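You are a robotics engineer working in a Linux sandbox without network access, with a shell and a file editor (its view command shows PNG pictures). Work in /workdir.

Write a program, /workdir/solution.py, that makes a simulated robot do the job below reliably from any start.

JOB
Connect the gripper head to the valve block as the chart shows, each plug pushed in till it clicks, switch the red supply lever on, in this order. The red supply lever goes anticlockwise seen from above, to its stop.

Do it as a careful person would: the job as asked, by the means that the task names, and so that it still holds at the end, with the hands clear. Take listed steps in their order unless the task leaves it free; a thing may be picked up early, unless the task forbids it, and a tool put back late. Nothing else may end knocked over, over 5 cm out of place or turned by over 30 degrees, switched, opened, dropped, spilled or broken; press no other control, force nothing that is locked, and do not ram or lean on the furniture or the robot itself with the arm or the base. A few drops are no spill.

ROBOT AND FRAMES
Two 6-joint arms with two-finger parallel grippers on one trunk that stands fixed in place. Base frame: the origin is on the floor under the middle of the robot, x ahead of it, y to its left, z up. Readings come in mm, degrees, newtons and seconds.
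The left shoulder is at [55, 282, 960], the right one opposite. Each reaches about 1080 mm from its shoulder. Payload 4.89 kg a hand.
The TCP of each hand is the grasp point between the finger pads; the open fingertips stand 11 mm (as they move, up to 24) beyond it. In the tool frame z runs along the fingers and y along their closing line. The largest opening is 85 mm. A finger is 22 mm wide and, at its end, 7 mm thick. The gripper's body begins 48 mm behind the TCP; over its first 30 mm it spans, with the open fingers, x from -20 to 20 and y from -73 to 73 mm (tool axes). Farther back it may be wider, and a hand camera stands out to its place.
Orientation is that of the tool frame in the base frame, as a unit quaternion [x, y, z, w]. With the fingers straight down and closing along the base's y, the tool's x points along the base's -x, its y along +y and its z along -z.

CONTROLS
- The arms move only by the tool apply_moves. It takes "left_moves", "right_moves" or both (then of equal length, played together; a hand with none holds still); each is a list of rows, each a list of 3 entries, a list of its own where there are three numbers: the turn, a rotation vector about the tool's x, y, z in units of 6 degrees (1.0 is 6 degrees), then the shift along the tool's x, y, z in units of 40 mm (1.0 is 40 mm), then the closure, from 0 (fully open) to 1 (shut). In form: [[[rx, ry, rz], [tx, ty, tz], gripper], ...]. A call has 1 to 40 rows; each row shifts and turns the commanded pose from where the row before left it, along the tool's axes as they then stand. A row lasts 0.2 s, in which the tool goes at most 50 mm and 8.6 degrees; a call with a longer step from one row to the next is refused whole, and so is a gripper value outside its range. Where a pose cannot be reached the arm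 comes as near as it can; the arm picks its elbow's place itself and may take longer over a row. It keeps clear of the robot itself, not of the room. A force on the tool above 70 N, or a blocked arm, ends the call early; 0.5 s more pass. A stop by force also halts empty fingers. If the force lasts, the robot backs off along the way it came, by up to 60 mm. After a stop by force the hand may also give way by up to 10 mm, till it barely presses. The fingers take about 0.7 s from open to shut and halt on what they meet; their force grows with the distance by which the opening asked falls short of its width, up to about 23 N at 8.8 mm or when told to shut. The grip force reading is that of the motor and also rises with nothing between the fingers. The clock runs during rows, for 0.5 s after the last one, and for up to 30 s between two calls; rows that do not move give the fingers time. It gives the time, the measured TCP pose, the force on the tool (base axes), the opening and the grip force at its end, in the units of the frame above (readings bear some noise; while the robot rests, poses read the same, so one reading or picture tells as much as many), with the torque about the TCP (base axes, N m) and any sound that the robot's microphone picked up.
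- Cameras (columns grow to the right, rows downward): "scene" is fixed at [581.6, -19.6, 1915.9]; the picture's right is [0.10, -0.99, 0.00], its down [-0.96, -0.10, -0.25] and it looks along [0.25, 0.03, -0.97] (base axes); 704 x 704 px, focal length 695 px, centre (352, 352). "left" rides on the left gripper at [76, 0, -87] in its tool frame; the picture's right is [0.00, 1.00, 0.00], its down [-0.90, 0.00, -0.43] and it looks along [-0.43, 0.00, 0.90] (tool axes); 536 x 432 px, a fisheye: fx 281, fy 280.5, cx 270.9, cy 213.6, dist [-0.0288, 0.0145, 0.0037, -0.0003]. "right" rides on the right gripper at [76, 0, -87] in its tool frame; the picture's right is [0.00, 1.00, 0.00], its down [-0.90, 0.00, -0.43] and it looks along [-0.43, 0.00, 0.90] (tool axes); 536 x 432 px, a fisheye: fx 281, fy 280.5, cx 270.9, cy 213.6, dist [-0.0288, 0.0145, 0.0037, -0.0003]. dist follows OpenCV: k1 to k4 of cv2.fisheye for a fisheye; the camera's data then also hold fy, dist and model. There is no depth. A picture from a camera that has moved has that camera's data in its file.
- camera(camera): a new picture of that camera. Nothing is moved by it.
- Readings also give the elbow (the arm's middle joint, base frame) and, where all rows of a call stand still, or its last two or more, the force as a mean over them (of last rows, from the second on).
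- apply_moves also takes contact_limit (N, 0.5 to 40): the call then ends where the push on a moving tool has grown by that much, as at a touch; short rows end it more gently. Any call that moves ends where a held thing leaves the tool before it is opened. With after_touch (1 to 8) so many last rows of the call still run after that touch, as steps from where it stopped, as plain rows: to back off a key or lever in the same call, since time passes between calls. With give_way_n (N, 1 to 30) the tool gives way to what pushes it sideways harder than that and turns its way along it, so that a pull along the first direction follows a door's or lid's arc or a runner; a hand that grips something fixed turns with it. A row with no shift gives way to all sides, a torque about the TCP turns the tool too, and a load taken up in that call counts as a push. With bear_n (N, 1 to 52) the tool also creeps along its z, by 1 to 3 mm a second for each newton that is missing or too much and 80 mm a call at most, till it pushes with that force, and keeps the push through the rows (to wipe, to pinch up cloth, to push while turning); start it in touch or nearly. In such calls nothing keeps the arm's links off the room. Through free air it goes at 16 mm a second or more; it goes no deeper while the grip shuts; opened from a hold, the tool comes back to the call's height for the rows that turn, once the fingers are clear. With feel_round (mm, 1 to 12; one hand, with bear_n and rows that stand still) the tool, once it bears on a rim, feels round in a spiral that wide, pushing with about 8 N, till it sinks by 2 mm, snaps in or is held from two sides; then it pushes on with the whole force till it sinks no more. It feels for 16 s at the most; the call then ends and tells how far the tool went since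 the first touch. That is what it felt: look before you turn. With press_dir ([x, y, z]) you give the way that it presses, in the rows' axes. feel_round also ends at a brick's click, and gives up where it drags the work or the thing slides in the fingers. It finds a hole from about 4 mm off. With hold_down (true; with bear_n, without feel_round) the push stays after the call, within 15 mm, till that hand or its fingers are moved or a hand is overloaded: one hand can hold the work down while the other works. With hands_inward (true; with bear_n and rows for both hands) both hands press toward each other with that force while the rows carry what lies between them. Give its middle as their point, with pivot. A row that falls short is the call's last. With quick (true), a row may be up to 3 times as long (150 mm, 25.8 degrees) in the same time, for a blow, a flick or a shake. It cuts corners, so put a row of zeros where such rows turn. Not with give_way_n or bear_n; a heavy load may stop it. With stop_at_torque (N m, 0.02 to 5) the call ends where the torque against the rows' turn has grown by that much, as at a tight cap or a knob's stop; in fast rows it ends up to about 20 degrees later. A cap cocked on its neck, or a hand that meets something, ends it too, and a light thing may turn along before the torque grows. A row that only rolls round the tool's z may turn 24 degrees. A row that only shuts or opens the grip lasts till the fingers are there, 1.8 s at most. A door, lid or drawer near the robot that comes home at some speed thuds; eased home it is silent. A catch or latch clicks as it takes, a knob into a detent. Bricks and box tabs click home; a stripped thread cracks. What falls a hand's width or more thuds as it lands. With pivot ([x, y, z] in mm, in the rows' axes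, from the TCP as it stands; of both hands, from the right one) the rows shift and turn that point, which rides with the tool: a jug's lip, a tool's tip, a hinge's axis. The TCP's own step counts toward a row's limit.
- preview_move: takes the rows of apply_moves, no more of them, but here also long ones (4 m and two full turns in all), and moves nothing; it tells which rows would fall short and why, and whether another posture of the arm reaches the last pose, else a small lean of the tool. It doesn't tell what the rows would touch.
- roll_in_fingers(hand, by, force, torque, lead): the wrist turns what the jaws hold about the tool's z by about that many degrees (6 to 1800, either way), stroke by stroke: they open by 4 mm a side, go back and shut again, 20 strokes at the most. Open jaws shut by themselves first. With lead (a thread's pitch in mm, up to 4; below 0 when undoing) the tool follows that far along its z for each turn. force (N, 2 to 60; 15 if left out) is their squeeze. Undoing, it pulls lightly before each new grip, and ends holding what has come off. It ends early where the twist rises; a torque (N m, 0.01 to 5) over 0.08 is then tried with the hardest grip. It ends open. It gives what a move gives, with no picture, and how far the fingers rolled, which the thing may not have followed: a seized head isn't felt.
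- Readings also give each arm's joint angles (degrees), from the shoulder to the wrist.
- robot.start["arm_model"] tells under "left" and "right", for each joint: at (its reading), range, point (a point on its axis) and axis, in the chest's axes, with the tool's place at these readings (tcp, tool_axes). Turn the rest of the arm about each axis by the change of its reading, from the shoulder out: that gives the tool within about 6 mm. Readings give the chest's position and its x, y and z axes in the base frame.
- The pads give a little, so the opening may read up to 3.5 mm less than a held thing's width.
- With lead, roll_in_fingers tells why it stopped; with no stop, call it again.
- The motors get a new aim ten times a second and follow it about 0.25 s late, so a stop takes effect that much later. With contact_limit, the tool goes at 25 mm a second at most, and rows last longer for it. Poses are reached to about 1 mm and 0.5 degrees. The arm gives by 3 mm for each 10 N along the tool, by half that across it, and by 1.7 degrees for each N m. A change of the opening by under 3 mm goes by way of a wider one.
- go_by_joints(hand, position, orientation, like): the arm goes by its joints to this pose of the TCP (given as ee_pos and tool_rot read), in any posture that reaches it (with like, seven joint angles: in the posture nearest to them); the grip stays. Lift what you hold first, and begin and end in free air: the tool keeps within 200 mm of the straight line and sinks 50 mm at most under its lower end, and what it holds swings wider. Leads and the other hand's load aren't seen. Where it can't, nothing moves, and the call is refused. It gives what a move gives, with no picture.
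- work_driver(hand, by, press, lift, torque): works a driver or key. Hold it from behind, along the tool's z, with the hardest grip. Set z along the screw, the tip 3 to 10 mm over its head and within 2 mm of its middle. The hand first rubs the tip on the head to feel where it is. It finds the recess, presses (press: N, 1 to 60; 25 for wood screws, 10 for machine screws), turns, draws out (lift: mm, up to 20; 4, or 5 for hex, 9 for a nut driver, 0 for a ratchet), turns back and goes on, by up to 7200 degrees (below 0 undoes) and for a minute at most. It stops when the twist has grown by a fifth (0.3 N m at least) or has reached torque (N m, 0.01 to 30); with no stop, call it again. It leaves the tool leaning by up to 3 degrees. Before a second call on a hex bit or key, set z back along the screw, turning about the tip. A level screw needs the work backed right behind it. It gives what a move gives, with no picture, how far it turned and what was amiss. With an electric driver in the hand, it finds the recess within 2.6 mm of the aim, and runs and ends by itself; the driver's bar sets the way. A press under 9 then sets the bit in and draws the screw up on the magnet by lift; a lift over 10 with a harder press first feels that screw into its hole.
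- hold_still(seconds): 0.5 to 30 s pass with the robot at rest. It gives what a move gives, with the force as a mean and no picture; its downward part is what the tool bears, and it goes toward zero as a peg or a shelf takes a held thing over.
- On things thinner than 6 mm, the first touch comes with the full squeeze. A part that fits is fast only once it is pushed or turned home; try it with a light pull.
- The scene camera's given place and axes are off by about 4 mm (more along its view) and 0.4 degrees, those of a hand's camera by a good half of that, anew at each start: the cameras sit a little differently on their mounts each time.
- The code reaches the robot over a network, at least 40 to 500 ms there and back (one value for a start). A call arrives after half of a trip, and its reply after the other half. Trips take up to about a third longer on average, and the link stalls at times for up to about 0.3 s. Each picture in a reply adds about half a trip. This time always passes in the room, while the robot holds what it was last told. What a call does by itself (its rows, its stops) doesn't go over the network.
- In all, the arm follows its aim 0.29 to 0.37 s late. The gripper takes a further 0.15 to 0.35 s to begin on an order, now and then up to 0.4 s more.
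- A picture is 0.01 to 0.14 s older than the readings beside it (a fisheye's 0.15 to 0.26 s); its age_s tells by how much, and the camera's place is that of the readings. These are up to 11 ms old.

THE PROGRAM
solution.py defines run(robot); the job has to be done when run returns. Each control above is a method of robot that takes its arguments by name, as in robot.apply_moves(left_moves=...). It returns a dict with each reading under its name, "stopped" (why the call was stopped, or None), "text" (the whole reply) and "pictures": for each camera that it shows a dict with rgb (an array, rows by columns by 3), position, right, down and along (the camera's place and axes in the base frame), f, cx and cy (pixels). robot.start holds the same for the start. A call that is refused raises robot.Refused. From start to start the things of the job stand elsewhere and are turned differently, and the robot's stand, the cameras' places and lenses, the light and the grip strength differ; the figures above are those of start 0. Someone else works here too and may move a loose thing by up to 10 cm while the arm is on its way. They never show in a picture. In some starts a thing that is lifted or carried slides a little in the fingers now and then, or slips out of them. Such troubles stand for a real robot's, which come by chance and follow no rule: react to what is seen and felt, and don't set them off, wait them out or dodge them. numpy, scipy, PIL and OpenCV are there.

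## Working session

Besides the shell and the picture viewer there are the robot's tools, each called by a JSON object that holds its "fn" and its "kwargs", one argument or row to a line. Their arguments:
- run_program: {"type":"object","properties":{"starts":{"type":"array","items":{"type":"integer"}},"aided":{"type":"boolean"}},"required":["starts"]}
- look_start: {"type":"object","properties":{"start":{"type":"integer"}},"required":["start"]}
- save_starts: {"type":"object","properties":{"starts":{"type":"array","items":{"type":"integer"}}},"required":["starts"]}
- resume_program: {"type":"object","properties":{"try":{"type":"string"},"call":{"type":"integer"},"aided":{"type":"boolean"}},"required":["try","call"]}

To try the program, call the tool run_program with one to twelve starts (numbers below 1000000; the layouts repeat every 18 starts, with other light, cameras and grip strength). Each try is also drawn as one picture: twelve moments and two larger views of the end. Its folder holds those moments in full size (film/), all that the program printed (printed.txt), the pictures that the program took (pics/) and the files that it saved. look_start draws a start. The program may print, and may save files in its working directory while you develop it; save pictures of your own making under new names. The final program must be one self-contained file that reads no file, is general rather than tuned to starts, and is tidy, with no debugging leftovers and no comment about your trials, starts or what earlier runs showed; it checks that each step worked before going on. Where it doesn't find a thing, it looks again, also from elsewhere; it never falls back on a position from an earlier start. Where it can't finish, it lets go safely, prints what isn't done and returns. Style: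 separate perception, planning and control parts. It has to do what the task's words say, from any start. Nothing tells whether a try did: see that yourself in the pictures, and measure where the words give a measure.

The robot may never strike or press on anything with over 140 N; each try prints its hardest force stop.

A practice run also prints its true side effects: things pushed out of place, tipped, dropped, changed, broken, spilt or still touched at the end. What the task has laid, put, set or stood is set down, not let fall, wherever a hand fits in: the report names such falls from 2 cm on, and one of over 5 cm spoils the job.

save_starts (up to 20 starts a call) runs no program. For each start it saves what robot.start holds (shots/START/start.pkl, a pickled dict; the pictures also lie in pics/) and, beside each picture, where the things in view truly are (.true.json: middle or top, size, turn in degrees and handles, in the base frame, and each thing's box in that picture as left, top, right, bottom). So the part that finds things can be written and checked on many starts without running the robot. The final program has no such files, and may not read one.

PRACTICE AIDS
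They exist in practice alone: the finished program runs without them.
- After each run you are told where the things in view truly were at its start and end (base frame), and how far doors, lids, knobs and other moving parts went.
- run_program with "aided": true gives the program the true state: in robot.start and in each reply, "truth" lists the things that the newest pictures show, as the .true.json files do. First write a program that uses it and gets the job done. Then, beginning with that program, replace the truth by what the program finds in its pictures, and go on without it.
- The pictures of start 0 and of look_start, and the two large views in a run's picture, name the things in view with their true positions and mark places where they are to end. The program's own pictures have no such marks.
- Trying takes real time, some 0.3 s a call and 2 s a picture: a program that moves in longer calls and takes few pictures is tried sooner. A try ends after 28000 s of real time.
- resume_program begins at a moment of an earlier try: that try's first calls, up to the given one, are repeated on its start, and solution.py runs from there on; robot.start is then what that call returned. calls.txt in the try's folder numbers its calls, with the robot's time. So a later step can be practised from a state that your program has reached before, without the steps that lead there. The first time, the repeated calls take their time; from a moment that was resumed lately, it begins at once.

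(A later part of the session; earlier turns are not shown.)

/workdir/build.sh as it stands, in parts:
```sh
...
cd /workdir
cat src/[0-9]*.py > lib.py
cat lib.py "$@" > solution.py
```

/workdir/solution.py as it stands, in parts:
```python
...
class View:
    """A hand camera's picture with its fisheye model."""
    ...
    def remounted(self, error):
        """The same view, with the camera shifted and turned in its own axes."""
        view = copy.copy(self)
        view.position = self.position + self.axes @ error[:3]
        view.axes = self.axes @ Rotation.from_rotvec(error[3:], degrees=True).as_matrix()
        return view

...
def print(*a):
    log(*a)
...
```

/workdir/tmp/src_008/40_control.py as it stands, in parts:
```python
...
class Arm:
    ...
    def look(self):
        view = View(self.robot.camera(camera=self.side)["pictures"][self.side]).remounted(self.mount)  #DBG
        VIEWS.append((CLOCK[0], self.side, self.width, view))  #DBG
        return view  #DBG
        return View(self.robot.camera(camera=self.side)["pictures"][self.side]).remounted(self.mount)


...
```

```bash
cd /workdir && sed -n 1001,1470p tmp/final_candidate.py
```

```text
        return min(self.grasps(plug, seated), key=cost, default=None)

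    def risk(self, onward, first, second, seated):
        """What speaks against leaving a lead's free end where it lies while its other plug goes into the first port."""
        spot = onward.plug.centre
        return (0.5 * overhang(spot, seated) + max(65.0 - edge_distance(spot), 0.0) / 6.0
                + max(160.0 - np.linalg.norm((spot - seated_tail(first))[:2]), 0.0) / 12.0
                + 10.0 * (not self.can_insert(onward.side, second, onward.tilt)))

    def cable_grasp(self, kind, course, seated):
        """The best grasp on a cable, near the start of its course of bench points, or None."""
        options = []
        for k in range(7, len(course) - 1):
            spot, yaw = np.r_[course[k], PLUG_RADIUS], bearing(course[k + 1] - course[k - 2])
            if edge_distance(spot) > 3.0 and self.table.clutter_at(course[k - 4:k + 1]).mean() > 0.35:
                options += [(grasp.cost + k / 15.0, grasp) for way in (0.0, 180.0)
                            for grasp in self.grasps(Plug(kind, spot, wrap(yaw + way)), seated, (0.0,))[:1]]
        return min(options, key=lambda option: option[0])[1] if options else None

    def lever_stroke(self, angle, tilt):
        """Places of the TCP, from behind the handle round to a little past its stop."""
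        c, s = np.cos(np.radians(tilt)), np.sin(np.radians(tilt))
        fingertips = np.array([FINGER_REACH * s, 0.0, -FINGER_REACH * c - FINGER_HALF_WIDTH * s])
        stroke = []
        for turn in np.arange(12.0, angle - 18.0, -6.0)[::-1]:
            push = heading(turn + 90.0)
            standoff = 6.0 + FINGER_HALF_WIDTH * abs(push[0]) + FINGER_THICKNESS * abs(push[1])
            stroke.append(LEVER_PIVOT + 31.0 * heading(turn) - standoff * push - 6.0 * UP - fingertips)
        return self.bench.world(stroke)

    def reaches_lever(self, side, tilt):
        stroke = self.lever_stroke(-90.0, tilt)
        return all(self.kinematics[side].reaches(spot + 30.0 * UP, self.bench.yaw, tilt) for spot in stroke)


# ======================================================================================
# Control
# ======================================================================================

class Trouble(Exception):
    """A step did not go as planned."""


class Arm:
    """One arm.  Its aim is kept as a position with the yaw and tilt of tool_axes().

    The options in guard go with every move that doesn't set them itself.
    """

    ROW_SECONDS = 0.2
    ROW_TURN = 8.0
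    ROWS_PER_CALL = 40
    SWING_ROWS = 6

    def __init__(self, robot, side):
        self.robot, self.side = robot, side
        self.kinematics = Kinematics(robot.start, side)
        self.mount = np.zeros(6)
        self.heard = ""
        self.guard = {}
        self.yaw = 0.0
        self._read(robot.start)
        self._adopt_reading()
        self.closure = 0.0

    def _read(self, reply):
        self.position = np.array(reply[f"{self.side}_ee_pos"], float)
        self.axes = Rotation.from_quat(reply[f"{self.side}_tool_rot"]).as_matrix()
        self.width = float(reply[f"{self.side}_grip_width"])
        self.stopped, self.fell_short = reply["stopped"], "out of reach" in reply["text"]
        self.heard += " ".join(line for line in reply["text"].splitlines() if line.startswith("heard"))

    def _adopt_reading(self):
        self.aim, self.aim_axes = self.position.copy(), self.axes.copy()
        self.yaw += wrap(bearing(np.cross(self.axes[:, 1], UP)) - self.yaw)
        self.tilt = np.degrees(np.arcsin(self.axes[:, 2] @ heading(self.yaw)))

    def _send(self, rows, **options):
        self._read(self.robot.apply_moves(**{f"{self.side}_moves": rows}, **options))

    def _poses(self, waypoints, speed, steady):
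        """One pose a row.  Averaging them over one swing keeps a hanging lead steady."""
        poses = [np.r_[self.aim, self.yaw, self.tilt]]
        for goal in map(np.hstack, waypoints):
            count = max(np.linalg.norm(goal[:3] - poses[-1][:3]) / (speed * self.ROW_SECONDS),
                        np.linalg.norm(goal[3:] - poses[-1][3:]) / (self.ROW_TURN - 1.0), 1.0)
            poses += list(np.linspace(poses[-1], goal, int(np.ceil(count)) + 1)[1:])
        if steady:
            padded = np.array(poses[:1] * (self.SWING_ROWS - 1) + poses + poses[-1:] * (self.SWING_ROWS - 1))
            poses = [padded[k:k + self.SWING_ROWS].mean(axis=0) for k in range(len(padded) - self.SWING_ROWS + 1)]
        return [np.r_[self.kinematics.nearest(pose[:3], *pose[3:], 2.0), pose[3:]] for pose in poses[1:]]

    def follow(self, waypoints, speed=220.0, settle=0, steady=False, **options):
        """Goes through (position, yaw, tilt) waypoints; False where the move ended early."""
        poses = self._poses(waypoints, speed, steady)
        poses += poses[-1:] * settle
        for first in range(0, len(poses), self.ROWS_PER_CALL):
            rows, passed = [], []
            position, axes = self.aim, self.aim_axes
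            for pose in poses[first:first + self.ROWS_PER_CALL]:
                turn = Rotation.from_matrix(axes.T @ tool_axes(*pose[3:])).as_rotvec(degrees=True)
                turn *= min(1.0, self.ROW_TURN / (np.linalg.norm(turn) + 1e-9))
                step = pose[:3] - position
                step *= min(1.0, 49.0 / (np.linalg.norm(step) + 1e-9))
                rows.append([(turn / 6.0).round(6).tolist(), (axes.T @ step / 40.0).round(6).tolist(), self.closure])
                position, axes = position + step, axes @ Rotation.from_rotvec(turn, degrees=True).as_matrix()
                passed.append(np.r_[position, pose[3:]])
            self._send(rows, **{**self.guard, **options})
            self.aim, self.aim_axes, (self.yaw, self.tilt) = position, axes, passed[-1][3:]
            if self.stopped or np.linalg.norm(self.position - position) > 15.0:
                self.yaw = min(passed, key=lambda pose: np.linalg.norm(pose[:3] - self.position)
                               + abs(wrap(pose[3] - bearing(np.cross(self.axes[:, 1], UP)))))[3]
                self._adopt_reading()
                return False
            if self.fell_short:
                self._adopt_reading()
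        return True

    def go(self, waypoints, **options):
        if not self.follow(waypoints, **options):
            raise Trouble(f"the {self.side} arm's move ended early: {self.stopped or 'out of reach'}")

    def shift(self, step, **options):
        return self.slide([self.aim + step], **options)

    def slide(self, positions, **options):
        """Goes through positions without turning."""
        return self.follow([(position, self.yaw, self.tilt) for position in positions], **options)

    def trim(self, goal, tolerance, yaw):
        """Takes out what the measured position misses of the goal, beyond a tolerance (along yaw, across, up)."""
        for _ in range(3):
            miss = (goal - self.position) @ turned(yaw)
            if np.all(np.abs(miss) < tolerance):
                break
            self.shift(turned(yaw) @ (miss * (np.abs(miss) > 0.5 * np.asarray(tolerance))), settle=1)

    def aim_fingers(self, width):
        """Sets the opening that the fingers take during the next move."""
        self.closure = float(np.clip(1.0 - width / FULL_OPENING, 0.0, 1.0))

    def open_to(self, width):
        self.aim_fingers(width)
        self._send([[[0.0, 0.0, 0.0], [0.0, 0.0, 0.0], self.closure]])

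    @property
    def holding(self):
        return self.closure == 1.0 and self.width > 6.0

    def look(self):
        view = View(self.robot.camera(camera=self.side)["pictures"][self.side]).remounted(self.mount)
        return view


@dataclass
class Held:
    """A plug in the fingers: its middle in the tool frame, and the hand's tilt at which it is level."""
    source: Grasp
    middle: np.ndarray
    tilt: float

    @property
    def axes(self):
        return tool_axes(0.0, self.tilt).T

    @property
    def tip(self):
        return self.middle + PLUG_TIP * self.axes[:, 0]


class Hands:
    """Both arms, of which one works at a time, and what they can do with plugs."""

    REST = (330.0, 430.0, 1150.0)
    CLEAR_HEIGHT = 260.0
    TUGS = ((5.0, 0.0, 0.0), (8.0, 50.0, 30.0), (12.0, 20.0, -60.0), (18.0, 50.0, 30.0), (28.0, 20.0, 0.0))
    GAUGE_SPOTS = ((-130.0, 0.0), (-150.0, 25.0), (-150.0, -25.0), (-175.0, 0.0))
    PROBES = tuple(itertools.product((0.0, -2.2, 2.2), (0.0, -2.4, 2.4, -4.8, 4.8)))

    def __init__(self, robot):
        self.arms = {side: Arm(robot, side) for side in SIDES}
        self.arm = None
        self.bench = None
        self.held = None

    def way_to(self, position, yaw, tilt):
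        """Waypoints to a pose, by way of a height that clears the blocks."""
        arm, safe = self.arm, self.bench.table_z + SAFE_HEIGHT
        way = [(position, yaw, tilt)]
        if position[2] < safe:
            way.insert(0, (np.r_[position[:2], safe], yaw, tilt))
        if arm.aim[2] < safe:
            way.insert(0, (np.r_[arm.aim[:2], safe], arm.yaw, arm.tilt))
        return way

    def travel(self, position, yaw, tilt):
        self.arm.go(self.way_to(position, yaw, tilt), settle=1)

    def rest(self):
        """Takes the arm at work up and out of the way, as far as it gets."""
        if self.arm:
            arm, spot = self.arm, mirrored(self.arm.side, self.REST)
            height = max(arm.aim[2], self.bench.table_z + SAFE_HEIGHT) if self.bench else arm.aim[2]
            if not arm.follow([(np.r_[arm.aim[:2], height], arm.yaw, arm.tilt), (spot, 0.0, 0.0)], settle=1):
                arm.follow([(spot, 0.0, 0.0)], settle=1)
            self.arm = None

    def use(self, side):
        if self.arm is not self.arms[side]:
            self.rest()
            self.arm = self.arms[side]

    def view_from(self, side, spot, yaw=0.0, tilt=0.0, direct=False):
        """A picture with the open hand at a place in the bench frame, or as near as it gets."""
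        self.use(side)
        yaw += self.bench.yaw
        position = self.arm.kinematics.nearest(self.bench.world(spot), yaw, tilt, 8.0)
        self.arm.aim_fingers(FULL_OPENING)
        if direct:
            self.arm.go([(position, yaw, tilt)], settle=1)
        else:
            self.travel(position, yaw, tilt)
        return self.arm.look()

    def let_go(self):
        """Opens the fingers a little and draws them up, gently, in case a cable has caught on them."""
        arm, top = self.arm, self.bench.table_z + self.CLEAR_HEIGHT
        self.held, arm.guard = None, {}
        if arm.closure == 1.0 or arm.width < 20.0:
            arm.open_to(max(arm.width, 14.0) + 10.0)
        for tug, opening, twist in self.TUGS:
            rise = top - arm.aim[2]
            if rise < 1.0 or arm.shift(rise * UP, speed=25.0, contact_limit=tug) or not arm.stopped:
                return
            room = arm.aim[2] - self.bench.table_z - SAFE_HEIGHT
            if room > 0.0:
                arm.aim_fingers(opening)
                arm.follow([(arm.aim - min(room, 40.0) * UP, arm.yaw + twist, arm.tilt)], speed=40.0)

    def lower_onto(self, grasp, tolerance=(2.0, 2.5, 0.8)):
        arm = self.arm
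        arm.go([grasp.raised(25.0), grasp.raised(16.0)], speed=120.0, settle=1)
        arm.shift(grasp.position - arm.position, speed=20.0, contact_limit=8.0)
        if arm.position[2] > grasp.position[2] + 4.5:
            raise Trouble("the fingers met something above the table")
        if not arm.stopped:
            arm.trim(grasp.position, tolerance, grasp.yaw)

    def grip(self, grasp, **options):
        """From above a plug, takes hold of it."""
        arm = self.arm
        arm.aim_fingers(grasp.opening)
        self.lower_onto(grasp, **options)
        arm.open_to(0.0)
        if not 11.5 < arm.width < 15.5:
            raise Trouble(f"the fingers shut to {arm.width:.0f} mm, which is not a plug's width")
        offset = self.bench.world(grasp.plug.centre) - arm.position
        offset -= (offset @ arm.axes[:, 1]) * arm.axes[:, 1]
        self.held = Held(grasp, arm.axes.T @ offset, grasp.tilt)

    def take(self, grasp, tug):
        """From above a plug, picks it up.  Where a tug is given, so hard a pull on the plug ends a move."""
        arm = self.arm
        self.grip(grasp)
        arm.guard = {"contact_limit": tug} if tug else {}
        arm.go([(arm.aim + 45.0 * UP, arm.yaw, arm.tilt)], speed=80.0)
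        self.check_grip()

    def grip_in_port(self, name, gap):
        """Takes hold of the plug in a port, where it stands out by a gap."""
        plug, bench = seated_plug(name, gap), self.bench
        self.use(side_of(plug.centre))
        position = bench.world(plug.centre + grip_offset(10.0) - [1.0, 0.0, 3.0])
        grasp = Grasp(self.arm.side, plug, position, bench.yaw, tilt=10.0, twist=0.0, cost=0.0)
        self.arm.aim_fingers(grasp.opening)
        self.travel(*grasp.raised(HOVER))
        self.grip(grasp, tolerance=(1.5, 0.6, 0.6))

    def press_home(self, name, gap):
        """Pushes the plug in a port in as far as it goes."""
        self.grip_in_port(name, gap)
        self.arm.shift((gap + 5.0) * heading(self.bench.yaw), speed=8.0, settle=2, contact_limit=22.0)
        self.leave_in()

    def pull_out(self, name, gap):
        """Draws the plug out of a port; False where it holds too fast and was left in."""
        self.grip_in_port(name, gap)
        free = self.arm.shift(-30.0 * heading(self.bench.yaw), speed=12.0, contact_limit=22.0)
        if not free:
            self.leave_in()
        return free

    def check_grip(self):
        if not self.arm.holding:
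            raise Trouble("the plug has slipped out of the fingers")

    def see_held(self, with_pin):
        self.check_grip()
        arm, held = self.arm, self.held
        middle, axes = arm.position + arm.axes @ held.middle, arm.axes @ held.axes
        return seat_in_hand(arm.look(), held.source.plug.kind, middle, axes, with_pin)

    def gauge(self, name):
        """Measures how the plug sits in the fingers, against the bare table before a port."""
        arm, held, seats = self.arm, self.held, []
        for ahead, left in self.GAUGE_SPOTS:
            spot = self.place_for(held.middle, [ahead, PORT_Y[name] + left, 60.0], 0.0)
            way = [(spot + 50.0 * UP, self.bench.yaw, 0.0)] * (not seats) + [(spot, self.bench.yaw, 0.0)]
            arm.go(way, speed=130.0, settle=1)
            seats.append(self.see_held(with_pin=True))
            if seats[-1] and seats[-1].doubt < 0.025:
                break
        seat = min(filter(None, seats), key=lambda seat: seat.doubt, default=None)
        if seat and seat.doubt > 0.06:
            seat = self.see_held(with_pin=False)
        if not seat:
            raise Trouble("the plug can't be made out in the fingers")
        held.middle = held.middle + held.axes @ seat.shift
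        held.tilt -= seat.pitch
        slide = (held.middle @ held.axes + grip_offset(held.tilt))[0]
        if not (-6.0 < slide < 9.0 and -11.0 < held.tilt < 52.0):
            raise Trouble("the plug has slid too far in the fingers")

    def lift_free(self, over, hang_pose, **options):
        """Raises the held lead over a bench point, till it hangs clear of the table."""
        arm, bench = self.arm, self.bench
        yaw, tilt = hang_pose[1:]
        high = bench.world([min(over[0], 120.0), np.clip(over[1], -330.0, 330.0), HANG_HEIGHT])
        high = arm.kinematics.nearest(high, yaw, 35.0, 10.0)
        lean = next(t for t in (tilt, tilt + 10.0, 35.0) if t >= 35.0 or arm.kinematics.reaches(high, yaw, t))
        low = np.r_[arm.aim[:2], max(arm.aim[2], bench.table_z + SAFE_HEIGHT)]
        arm.go([(low, arm.yaw, arm.tilt), (high, yaw, lean)], speed=140.0, steady=True, **options)
        arm.guard = {}

    def lay(self, hang_pose, towards):
        """Lays the hanging plug down, on an arc towards a port that keeps the cable from buckling."""
        arm, bench = self.arm, self.bench
        position, yaw, tilt = hang_pose
        start, end = bench.local(position) * [1.0, 1.0, 0.0], np.array([-55.0, PORT_Y[towards], 0.0])
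        way, span = heading(bearing(end - start)), min(np.linalg.norm(end - start), 280.0)
        alongs = np.linspace(0.0, 0.93 * span, 7)
        heights = 20.0 + np.sqrt((LEAD_LENGTH + 20.0 - 0.22 * alongs) ** 2 - alongs ** 2)
        arc = [(bench.world(start + along * way + height * UP), yaw, tilt) for along, height in zip(alongs, heights)]
        arc.append((bench.world(start + span * way + 220.0 * UP), bench.yaw, 0.0))
        arm.go([hang_pose, (arc[0][0] + 10.0 * UP, yaw, tilt)], speed=120.0, steady=True, settle=15)
        arm.go(arc, speed=60.0, steady=True, settle=2)

    def place_for(self, point, spot, tilt):
        """Where the TCP is when a point of the tool frame is at a bench point and the hand faces the ports."""
        return self.bench.world(spot) - tool_axes(self.bench.yaw, tilt) @ point

    def depth(self):
        """How far the held plug's tip is past the ports' mouths."""
        return self.bench.local(self.arm.position + self.arm.axes @ self.held.tip)[0]

    def insert(self, name):
        """Carries the held plug to a port, pushes it in and lets go; False where it wasn't heard to click."""
        arm = self.arm
        for _ in range(3):
            self.gauge(name)
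            if self.feel_in(name):
                clicked = "snap" in arm.heard
                self.leave_in()
                return clicked
            arm.go([(arm.aim - (self.depth() + 25.0) * heading(self.bench.yaw), arm.yaw, arm.tilt)], speed=25.0)
        raise Trouble(f"the plug doesn't go into port {name}")

    def feel_in(self, name):
        """Feels for the port with the plug's tip, and pushes it in; True once it has clicked or is half way in.

        The camera can't tell how far along its line of sight the tip is.  A tip that meets
        the face later than expected is nearer to the camera, so higher, and is aimed lower.
        """
        arm, bench, held = self.arm, self.bench, self.held
        forward = heading(bench.yaw)

        def at(depth, left, up, tilt):
            return self.place_for(held.tip, [depth, PORT_Y[name] + left, PORT_Z + up], tilt)

        tilts = np.clip(held.tilt, 0.0, 42.0) + np.arange(0.0, 13.0, 3.0)
        tilt = next((t for t in tilts if arm.kinematics.reaches(at(SEATED_DEPTH + 5.0, 0, 0, t), bench.yaw, t, 4.0)),
                    tilts[-1])
        arm.go([(at(-45.0, 0, 14.0, tilt), bench.yaw, tilt), (at(-16.0, 0, 0, tilt), bench.yaw, tilt)], speed=110.0)
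        probes, face, drift = list(self.PROBES), 0.0, np.zeros(3)
        for _ in range(9):
            left, up = min(probes, key=lambda probe: np.hypot(1.25 * probe[0], probe[1] + 0.8 * face))
            probes.remove((left, up))
            goal = at(face - 6.0, left, up, tilt)
            arm.go([(goal + drift, bench.yaw, tilt)], speed=40.0, settle=1)
            arm.trim(goal, [1.5, 0.5, 0.5], bench.yaw)
            drift = arm.aim - goal
            arm.shift((face + 4.0 - self.depth()) * forward, speed=9.0, settle=2, contact_limit=8.0)
            self.check_grip()
            if self.depth() > face + 2.0:
                if self.push_home(name, face):
                    return True
                seat = self.see_held(with_pin=False)
                if seat and self.depth() + seat.shift[0] > face + 6.0:
                    return True
                if not seat or seat.shift[0] < -4.0:
                    return False
            face = np.clip(self.depth(), -6.0, 5.5)
            arm.shift((face - 4.0 - self.depth()) * forward, speed=30.0)
        return False

    def push_home(self, name, face):
        """Pushes the plug in from the port's mouth; True where it has clicked."""
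        arm, bench, held = self.arm, self.bench, self.held
        beyond_home = [face + SEATED_DEPTH + 4.5 - PLUG_TIP, PORT_Y[name], PORT_Z - 0.8 * face]
        goal = self.place_for(held.middle, beyond_home, arm.tilt)
        step = (goal - arm.position) @ turned(bench.yaw) * [1.0, 0.0, 0.7]
        arm.heard = ""
        if arm.shift(turned(bench.yaw) @ step, speed=8.0, settle=2, contact_limit=24.0) and "snap" not in arm.heard:
            arm.shift(3.0 * heading(bench.yaw), speed=8.0, settle=2, contact_limit=12.0)
        return "snap" in arm.heard

    def leave_in(self):
        """Lets go of a plug in its port.  The fingers open before the hand draws back."""
        arm = self.arm
        self.held, arm.guard = None, {}
        arm.open_to(24.0)
        arm.shift(-3.0 * heading(self.bench.yaw), speed=30.0)
        self.let_go()

    def set_down(self, spot, yaw):
        """Lays the held plug on the table at a bench point, or short of it where its cable holds it back."""
        arm, tilt = self.arm, np.clip(self.held.tilt, 0.0, 40.0)
        position = self.bench.world(spot) - tool_axes(yaw, tilt) @ self.held.middle
        arm.follow(self.way_to(position + 18.0 * UP, yaw, tilt), speed=25.0, contact_limit=10.0)
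        arm.shift((position[2] + 0.5 - arm.aim[2]) * UP, speed=15.0, contact_limit=5.0)
        self.let_go()

    def put_back(self):
        """Lays the held plug down where it was taken from."""
        grasp = self.held.source
        self.arm.follow([grasp.raised(45.0), grasp.raised(1.0)], speed=25.0, contact_limit=8.0)
        self.let_go()

    def drag_cable(self, grasp, way, tug):
        """From above a cable, pinches it and draws it through bench points, till it takes more than a tug."""
        arm, bench = self.arm, self.bench
        self.lower_onto(grasp)
        arm.shift(-4.0 * UP, speed=6.0, contact_limit=2.5)
        arm.open_to(0.0)
        if arm.width < 1.2:
            raise Trouble("the fingers missed the cable")
        start, offset = arm.aim, arm.aim - bench.world(grasp.plug.centre)
        if not arm.slide(bench.world(way) + offset, speed=25.0, contact_limit=tug):
            passed = np.linspace(start, np.r_[arm.aim[:2], start[2]], 11)[:9]
            end = [start, *passed[box_distance(bench.local(passed), FIXED_BOXES) > 80.0]][-1]
            arm.slide([np.r_[end[:2], arm.aim[2]], end + 18.0 * UP], speed=25.0, contact_limit=7.0)
        self.let_go()

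    def push_lever(self, stroke, tilt):
        """Pushes the handle round with the shut fingers, the last stretch slowly till its stop is felt."""
        arm, yaw = self.arm, self.bench.yaw
        arm.aim_fingers(0.0)
        self.travel(stroke[0] + 22.0 * UP, yaw, tilt)
        arm.go([(stroke[0], yaw, tilt)], speed=15.0, contact_limit=6.0)
        if arm.follow([(spot, yaw, tilt) for spot in stroke[1:-5]], speed=15.0, contact_limit=20.0):
            arm.follow([(spot, yaw, tilt) for spot in stroke[-5:]], speed=5.0, settle=2, contact_limit=12.0)
        back = arm.position - 5.0 * heading(yaw + 90.0)
        arm.go([(back, yaw, tilt), (back + 60.0 * UP, yaw, tilt)], speed=60.0)


# ======================================================================================
# The job
# ======================================================================================
```

```bash
cd /workdir && sed -n 1471,1900p tmp/final_candidate.py
```

```text
class Job:
    """Works lead by lead, always going on from what is known to be seated.

    A lead is lifted by one plug and its other plug is laid down in a free place; the held plug
    is seated, then the other one is picked up and seated too.
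    """

    MAX_TROUBLES, MAX_STEPS = 30, 90
    DOUBTFUL_GAP, SURE_GAP = 0.6, 2.0
    LOOKOUTS = [((520, 200, 1220), -10, 35), ((480, -40, 1220), 0, 35), ((540, 330, 1220), -30, 25)]
    PORT_VIEWS = [((-100, 110, 140), 0, 32), ((-70, 130, 110), -28, 15),
                  ((-75, 40, 110), 25, 30), ((-45, 80, 85), 0, 10)]
    CHART_VIEWS = [((20, 0, 350), 0, 62), ((-30, 0, 370), 0, 60), ((20, 60, 330), -12, 68)]
    LAYS = ((3.0, 0.0), (3.5, 25.0), (4.0, -25.0), (5.0, 0.0), (6.0, 45.0), (7.0, -45.0))
    FLANK, FRONT, REAR, CORNER = (0, 290, 290), (-60, 90, 270), (130, 200, 260), (-110, 280, 300)

    def __init__(self, robot):
        self.robot = robot
        self.failures = (Trouble, robot.Refused, ValueError, LookupError, cv2.error)
        self.hands = Hands(robot)
        self.table = Table()
        self.bench = self.planner = self.pairs = None
        self.seated, self.doubted = set(), set()
        self.loose_end = (np.zeros(3), 0)  # where a half connected lead's free plug was put, and when
        self.other_end = np.zeros(3)  # roughly where the far end of the held lead is
        self.drags = self.misses = self.retakes = 0
        self.lever_on = False

    # ---- looking ----

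    def take_in(self, view, middle=None, half=330.0, step=1.5):
        """Adds a view to what is known of the table; gives its top view and the plugs in it."""
        arm = self.hands.arm
        if middle is None:
            middle = self.bench.local(view.position) + 60.0 * heading(arm.yaw - self.bench.yaw)
        top = TopView(view, self.bench, middle, half, step, arm.width, FIXED_BOXES + seated_boxes(self.seated))
        return top, self.table.update(top)

    def sidestep(self):
        """A shift of the viewpoints, another one after each trouble."""
        return 40.0 * heading(137.0 * self.misses) - 30.0 * UP if self.misses else np.zeros(3)

    def survey(self, side, spots):
        for spot in spots:
            self.take_in(self.hands.view_from(side, mirrored(side, spot) + self.sidestep()))

    def sides(self):
        """Both sides, the one at work first."""
        return sorted(SIDES, key=lambda side: self.hands.arms[side] is not self.hands.arm)

    def mate(self, port):
        return next(other for pair in self.pairs if port in pair for other in pair if other != port)

    def half_connected(self):
        """The (seated, empty) ports of the pairs that have one plug in."""
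        return [(first, second) for pair in self.pairs for first, second in (pair, pair[::-1])
                if first in self.seated and second not in self.seated]

    def untouched(self):
        return [pair for pair in self.pairs if self.seated.isdisjoint(pair)]

    def find_fixture(self):
        """Finds the two blocks from high above, with the cameras of both hands."""
        hands, views = self.hands, []
        for spot, yaw, tilt in self.LOOKOUTS:
            for side in self.sides():
                hands.use(side)
                hands.arm.mount = np.zeros(6)
                hands.arm.go([(mirrored(side, spot) + self.sidestep(), SIDES[side] * yaw, tilt)], settle=1)
                views.append(hands.arm.look())
            hands.bench = find_bench(views)
            if hands.bench:
                return
        raise Trouble("the valve block and the gripper head aren't in sight")

    def measure_fixture(self):
        """Fixes the fixture's place and the cameras' mounts from close views of the ports."""
        hands, overviews, close_ups = self.hands, [], []
        for side in self.sides():
            overviews += [(side, hands.view_from(side, mirrored(side, spot))) for spot in (self.FLANK, self.FRONT)]
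            close_ups += [(side, hands.view_from(side, mirrored(side, spot), SIDES[side] * yaw, tilt, direct=True))
                          for spot, yaw, tilt in self.PORT_VIEWS]
        fit = calibrate(hands.bench, close_ups)
        if not fit:
            raise Trouble("the ports can't be made out")
        self.bench = hands.bench = fit[0]
        for side, arm in hands.arms.items():
            arm.mount = fit[1][side]
        for side, view in overviews:
            view = view.remounted(fit[1][side])
            self.table.update(TopView(view, self.bench, self.bench.local(view.position) + [60.0, 0.0, 0.0], 330.0, 1.5))
        self.planner = Planner(self.bench, self.table, {side: arm.kinematics for side, arm in hands.arms.items()})

    def study_chart(self):
        """Reads the chart, from another place after each trouble."""
        ways = list(itertools.product(self.CHART_VIEWS, self.sides()))
        (spot, yaw, tilt), side = ways[self.misses % len(ways)]
        self.pairs = read_chart(self.hands.view_from(side, spot, yaw, tilt), self.bench)
        if not self.pairs:
            raise Trouble("the chart can't be read")
        print("The chart says:", ", ".join("-".join(pair) for pair in self.pairs))

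    def find_loose_end(self, port):
        """The free plug of the lead that is seated in a port, or None where it can't be told from other plugs."""
        expected, since = self.loose_end
        kind, tail = PORT_KIND[port], seated_tail(port)
        over = lambda point: (np.clip(point[0], -130.0, 0.0) + 40.0, point[1], 270.0)
        looks = [(self.sides()[0], over((2 * expected + tail) / 3))]
        looks += [(side, mirrored(side, spot)) for side in sorted(SIDES, key=lambda s: -SIDES[s] * expected[1])
                  for spot in ((-130, 100, 300), self.CORNER, self.REAR)]
        candidates, alone = [], all(PORT_KIND[pair[0]] != kind for pair in self.untouched())
        for side, spot in looks:
            top, found = self.take_in(self.hands.view_from(side, spot + self.sidestep()))
            found = [plug for plug in found if plug.kind == kind]
            for plug in (plug for plug in found if np.linalg.norm(plug.centre - tail) < LEAD_LENGTH + 10.0):
                others = [(other.along(PLUG_TAIL), other.yaw) for other in found if other is not plug]
                links = trace(top, plug, [(top.apparent(tail), 0.0)] + others)[1] > 0.75
                score = ((plug.since > since) + np.exp(-np.sum((plug.centre - expected) ** 2) / 110.0 ** 2)
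                         + 1.2 * links[0] - 1.2 * links[1:].any())
                candidates.append((score, plug))
            score, plug = max(candidates, key=lambda candidate: candidate[0], default=(0.0, None))
            if score > (0.5 if alone else 1.4):
                return plug
        return None

    def find_lead(self, pairs):
        """Looks round the table till a lead for one of the pairs is easy to take; gives the best grasp or None."""
        kinds = {PORT_KIND[pair[0]] for pair in pairs}

        def urgency(sides):
            plugs = (plug for plug in self.table.plugs if plug.kind in kinds and side_of(plug.centre) in sides)
            return max(map(exposure, plugs), default=-1.0)

        near, far = sorted(self.sides(), key=lambda side: -round(3.0 * urgency([side])))
        for side, spots in ((near, ()), (near, (self.FRONT, self.FLANK)), (far, (self.FRONT, self.FLANK)),
                            (far, (self.REAR, self.CORNER)), (near, (self.REAR, self.CORNER))):
            self.survey(side, spots)
            grasp = self.planner.first_grasp(pairs, self.seated, self.sides()[0])
            good = grasp and grasp.cost < 4.0 + 4.0 * exposure(grasp.plug)
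            if good and (spots or exposure(grasp.plug) > urgency(SIDES) - 0.3):
                break
            if sum(plug.kind in kinds for plug in self.table.fresh()) >= 2 * len(pairs):
                break
        return grasp

    def look_over(self, spot):
        viewpoint = np.array([np.clip(spot[0], -150.0, 90.0) + 20.0, spot[1], 250.0]) + self.sidestep()
        return self.take_in(self.hands.view_from(side_of(spot), viewpoint))[0]

    def gaps(self, side):
        """How far the plugs stand out of the block on one side, by port name."""
        view = self.hands.view_from(side, mirrored(side, (-20, 110, 150)), 0.0, 10.0)
        top = TopView(view, self.bench, mirrored(side, (-20, 110, 0)), 130.0, 0.8, z=PORT_Z)
        return gaps_in_ports(top, BLOCK_PORTS[side])

    def gap(self, port):
        """How far the plug in a port stands out, taken as 0 where it is there but hidden."""
        gap = self.gaps(side_of(seated_tail(port)))[port]
        if gap > 8.0 and self.is_empty(port):
            self.unseat(port)
            raise Trouble(f"port {port} is empty")
        return gap if gap < PLUG_TIP else 0.0

    def is_empty(self, port):
        view = self.hands.view_from(side_of(seated_tail(port)), (-75.0, PORT_Y[port], 110.0), 0.0, 20.0)
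        return bool(find_holes(view, Colours(view), self.bench, 2.5, [port]))

    # ---- working ----

    def tug(self):
        """The hardest pull on a lead that may be caught on others; a little more after each trouble."""
        return min(8.0 + 1.5 * self.misses, 20.0)

    def pick(self, grasp, buried=False):
        """Looks at the plug from just above it, and takes it; gently where it may catch on other cables."""
        hands, planner, aimed = self.hands, self.planner, grasp.plug
        hands.use(grasp.side)
        hands.arm.aim_fingers(grasp.opening)
        hands.travel(planner.hover(grasp), grasp.yaw, grasp.tilt)
        view = hands.arm.look()
        found = self.take_in(view, aimed.centre, 110.0, 0.8)[1]
        if not any(plug.matches(aimed) for plug in found):
            found = TopView(view, self.bench, aimed.centre, 50.0, 0.8, hands.arm.width, boxes=()).plugs()
        plug = next((plug for plug in found if plug.matches(aimed)), None)
        exact = plug and planner.refit(grasp, plug, self.seated)
        planner.setbacks.append(grasp)
        if not exact:
            raise Trouble("the plug doesn't lie as it seemed to")
        self.table.disturb()
        may_catch = self.seated and (buried or self.table.crowding(plug) > 0.06)
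        hands.take(exact, self.tug() if may_catch else None)
        planner.setbacks.pop()
        self.table.take_off(plug)

    def draw_out(self, plug, rival):
        """Pulls a loose plug aside by its cable, unless that is no easier than the rival grasp on the plug."""
        hands, planner = self.hands, self.planner
        outside = np.copysign(310.0, plug.centre[1])
        for spot in (plug.along(-70.0), (60.0, outside), (-100.0, outside)):
            course = trace(self.look_over(spot), plug, length=250.0)[0]
            grasp = planner.cable_grasp(plug.kind, course, self.seated)
            if grasp or rival:
                break
        if not grasp or (rival and rival.cost < grasp.cost + 2.0):
            return False
        way = drag_way(grasp.plug.centre, plug, planner.spot_aside(plug))
        self.drags += 1
        planner.setbacks.append(grasp)
        hands.use(grasp.side)
        hands.arm.aim_fingers(20.0)
        hands.travel(planner.hover(grasp), grasp.yaw, grasp.tilt)
        self.table.disturb()
        hands.drag_cable(grasp, way, tug=7.0)
        return True

    def lay_out(self, over, **lift):
        """Lifts the held lead over a point and lays its far plug down, over again till that lies easy to take.

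        Gives the port that the held plug is to go into.
        """
        hands, planner, since = self.hands, self.planner, self.table.clock
        grasp, tried = hands.held.source, []
        for limit, swing in self.LAYS:
            landing = planner.landing(grasp, self.untouched(), self.seated, swing, tried)
            if not landing:
                continue
            hands.lift_free(over, landing.pose, **lift)
            self.other_end, second = landing.spot, self.mate(landing.port)
            hands.lay(landing.pose, landing.port)
            found = self.take_in(hands.arm.look())[1]
            plug = min((plug for plug in found if plug.kind == grasp.plug.kind and plug.since > since),
                       key=lambda plug: np.linalg.norm(plug.centre - landing.spot), default=None)
            onward = plug and planner.second_grasp(plug, second, self.seated, grasp.side)
            cost = onward.cost + planner.risk(onward, landing.port, second, self.seated) if onward else np.inf
            if cost < limit + 0.5 * self.misses:
                self.other_end, self.loose_end = plug.centre, (plug.centre, since)
                return landing.port
            tried.append(landing.spot)
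            over, lift = landing.spot, {"contact_limit": self.tug()} if self.seated else {}
            if plug:
                self.table.take_off(plug)
        raise Trouble("the lead's far plug doesn't come to lie where it can be taken")

    def begin_lead(self, pairs):
        """Takes a loose lead and seats one of its plugs."""
        grasp = self.find_lead(pairs)
        if not grasp or grasp.cost > 8.0 + 4.0 * self.drags:
            wanted = [plug for plug in self.table.fresh() if any(plug.kind == PORT_KIND[pair[0]] for pair in pairs)]
            wanted.sort(key=lambda plug: plug.centre[0] + 60.0 * self.planner.failures_at(plug.along(-50.0), 60.0))
            if any(self.draw_out(plug, grasp) for plug in ([grasp.plug] if grasp else wanted)):
                return
            if not grasp:
                self.planner.setbacks.clear()
                raise Trouble("the loose leads can't be reached" if wanted else "no loose lead is in sight")
        self.other_end = grasp.plug.along(-150.0)
        self.pick(grasp, buried=exposure(grasp.plug) > 0.2)
        self.plug_into(self.lay_out(grasp.plug.centre))

    def begin_anew(self, port, free_end):
        """Unplugs a half connected lead, to lay its free end down in a better place."""
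        hands = self.hands
        self.retakes += 1
        if not hands.pull_out(port, self.gap(port)):
            raise Trouble(f"the plug in port {port} doesn't come out")
        self.unseat(port)
        self.table.disturb()
        if free_end:
            self.table.take_off(free_end)
        self.other_end = self.loose_end[0]
        self.plug_into(self.lay_out((-150.0, (PORT_Y[port] + self.other_end[1]) / 2.0), contact_limit=self.tug()))

    def finish_lead(self, first, second):
        """Seats the free plug of the lead that hangs from the first port."""
        plug = self.find_loose_end(first)
        grasp = plug and self.planner.second_grasp(plug, second, self.seated, self.hands.arm.side)
        if plug:
            self.loose_end = (plug.centre, self.loose_end[1])
        if not grasp or grasp.cost > 5.0 + 2.0 * self.retakes:
            return self.begin_anew(first, plug)
        self.other_end = np.array([-60.0, PORT_Y[first], PLUG_RADIUS])
        self.pick(grasp)
        self.loose_end = (np.array([-70.0, PORT_Y[second], PLUG_RADIUS]), self.table.clock)
        if not self.planner.can_insert(grasp.side, second, grasp.tilt):
            return self.put_aside()
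        self.plug_into(second)
        self.retakes = 0

    def plug_into(self, port):
        clicked = self.hands.insert(port)
        self.seated.add(port)
        if not clicked:
            self.make_sure(port)
        self.drags = self.misses = 0
        print(f"Port {port}: the plug is home.")

    def unseat(self, port):
        self.seated.discard(port)
        if self.mate(port) in self.seated:
            self.other_end = np.array([-60.0, PORT_Y[self.mate(port)], PLUG_RADIUS])
            self.loose_end = (np.array([-70.0, PORT_Y[port], PLUG_RADIUS]), self.table.clock)

    def make_sure(self, port):
        """Presses the plug in a port home, or else sets it in anew, till it is seen to sit fully in."""
        hands, gap = self.hands, self.gap(port)
        for attempt in range(5):
            if attempt % 2 == 0:
                hands.press_home(port, gap)
            elif hands.pull_out(port, gap):
                self.unseat(port)
                hands.insert(port)
                self.seated.add(port)
            gap = self.gap(port)
            if gap < self.SURE_GAP:
                return
        raise Trouble(f"the plug in port {port} doesn't stay home")

    def put_aside(self):
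        """Lays the held plug down before the blocks, its cable drawn along them to its other end."""
        spot, yaw = self.planner.resting_place(self.hands.arm.side, self.hands.held.tilt, self.other_end, self.seated)
        self.hands.set_down(spot, yaw)
        self.loose_end = (spot, self.table.clock)

    def recover(self):
        """Empties the hand and takes it away from the work."""
        hands = self.hands
        try:
            if hands.held and hands.arm.holding and hands.arm.guard and hands.arm.stopped:
                self.planner.setbacks.append(hands.held.source)
                self.loose_end = (hands.held.source.plug.centre, self.table.clock)
                hands.put_back()
            elif hands.held and hands.arm.holding:
                self.put_aside()
        except self.failures as trouble:
            print("Trouble:", trouble)
        if hands.arm and hands.bench:
            hands.let_go()

    def check_ports(self):
        """Looks whether every plug still sits fully in its port, and sees to any that doesn't."""
        for _ in range(4):
            doubtful = [port for side in self.sides() for port, gap in self.gaps(side).items()
                        if (self.SURE_GAP < gap < np.inf if port in self.doubted else gap > self.DOUBTFUL_GAP)]
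            if not doubtful:
                return
            for port in doubtful:
                self.doubted.add(port)
                self.make_sure(port)
        raise Trouble("the plugs don't all stay home")

    def switch_on(self):
        hands = self.hands
        ways = [(side, tilt) for tilt in (0.0, 10.0, 20.0, 30.0) for side in self.sides()
                if self.planner.reaches_lever(side, tilt)]
        if not ways:
            raise Trouble("the lever is out of reach")
        side, tilt = ways[0]
        over = LEVER_PIVOT + [30.0, 0.0, 110.0]
        angle = lever_angle(hands.view_from(side, over, 0.0, tilt), self.bench)
        if angle is None:
            raise Trouble("the lever isn't in sight")
        if angle < -3.0:
            hands.push_lever(self.planner.lever_stroke(angle, tilt), tilt)
            angle = lever_angle(hands.view_from(side, over, 0.0, tilt), self.bench)
        if angle is None or angle < -3.0:
            raise Trouble("the lever hasn't reached its stop")
        self.lever_on = True

    # ---- the order of the work ----

    def step(self):
        if not self.planner:
            self.find_fixture()
            self.measure_fixture()
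        elif not self.pairs:
            self.study_chart()
        elif self.half_connected():
            self.finish_lead(*self.half_connected()[0])
        elif self.untouched():
            self.begin_lead(self.untouched())
        else:
            self.check_ports()
            self.switch_on()

    def report(self):
        empty = sorted(set(PORT_Y) - self.seated)
        if empty:
            print(f"Not done: these ports have no plug: {', '.join(empty)}.")
        print("Done: all leads are connected and the supply is on." if self.lever_on
              else "Not done: the supply is not switched on.")

    def run(self):
        troubles = 0
        for _ in range(self.MAX_STEPS):
            if self.lever_on or troubles >= self.MAX_TROUBLES:
                break
            try:
                self.step()
            except self.failures as trouble:
                print("Trouble:", trouble)
                troubles += 1
                self.misses += 1
                self.recover()
        self.hands.rest()
        self.report()


def run(robot):
    Job(robot).run()
```

```bash
cd /workdir && grep -n -A5 'def look(self)' src/40_control.py && python3 - <<'E'
import re,glob
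s=''.join(open(f).read() for f in sorted(glob.glob('src/[0-9]*.py')))
s=''.join(l for l in s.splitlines(True) if '#DBG' not in l)
old='''        view = View(self.robot.camera(camera=self.side)["pictures"][self.side]).remounted(self.mount)
        return view
'''
new='''        return View(self.robot.camera(camera=self.side)["pictures"][self.side]).remounted(self.mount)
'''
assert old in s
s=s.replace(old,new)
open('solution.py','w').write(s)
E
cat > final.sh <<'E'
#!/bin/bash
cd /workdir
python3 - <<'P'
import glob
s=''.join(open(f).read() for f in sorted(glob.glob('src/[0-9]*.py')))
s=''.join(l for l in s.splitlines(True) if '#DBG' not in l)
old='''        view = View(self.robot.camera(camera=self.side)["pictures"][self.side]).remounted(self.mount)
        return view
'''
new='''        return View(self.robot.camera(camera=self.side)["pictures"][self.side]).remounted(self.mount)
'''
assert old in s
open('solution.py','w').write(s.replace(old,new))
P
python3 tmp/lint.py solution.py x
E
chmod +x final.sh && mv final.sh tmp/ && tmp/final.sh && grep -n -E 'DBG|log\(|CLOCK|VIEWS\b|open\(|pickle|truth' solution.py; python3 -c "import solution; print(solution.run)"; md5sum solution.py
```

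```text
122:    def look(self):
123-        view = View(self.robot.camera(camera=self.side)["pictures"][self.side]).remounted(self.mount)
124-        view.tool = (self.position, self.axes)  #DBG
125-        VIEWS.append((CLOCK[0], self.side, self.width, view))  #DBG
126-        return view
127-
undefined []
1877 lines; 0 over 120; 120 max
246:        levels = np.log(smooth + 8.0)
1480:    PORT_VIEWS = [((-100, 110, 140), 0, 32), ((-70, 130, 110), -28, 15),
1482:    CHART_VIEWS = [((20, 0, 350), 0, 62), ((-30, 0, 370), 0, 60), ((20, 60, 330), -12, 68)]
1551:                          for spot, yaw, tilt in self.PORT_VIEWS]
1565:        ways = list(itertools.product(self.CHART_VIEWS, self.sides()))
<function run at 0x7f2deda01080>
39f3de15418fa06dd826c8b32cfbcfd3  solution.py
```

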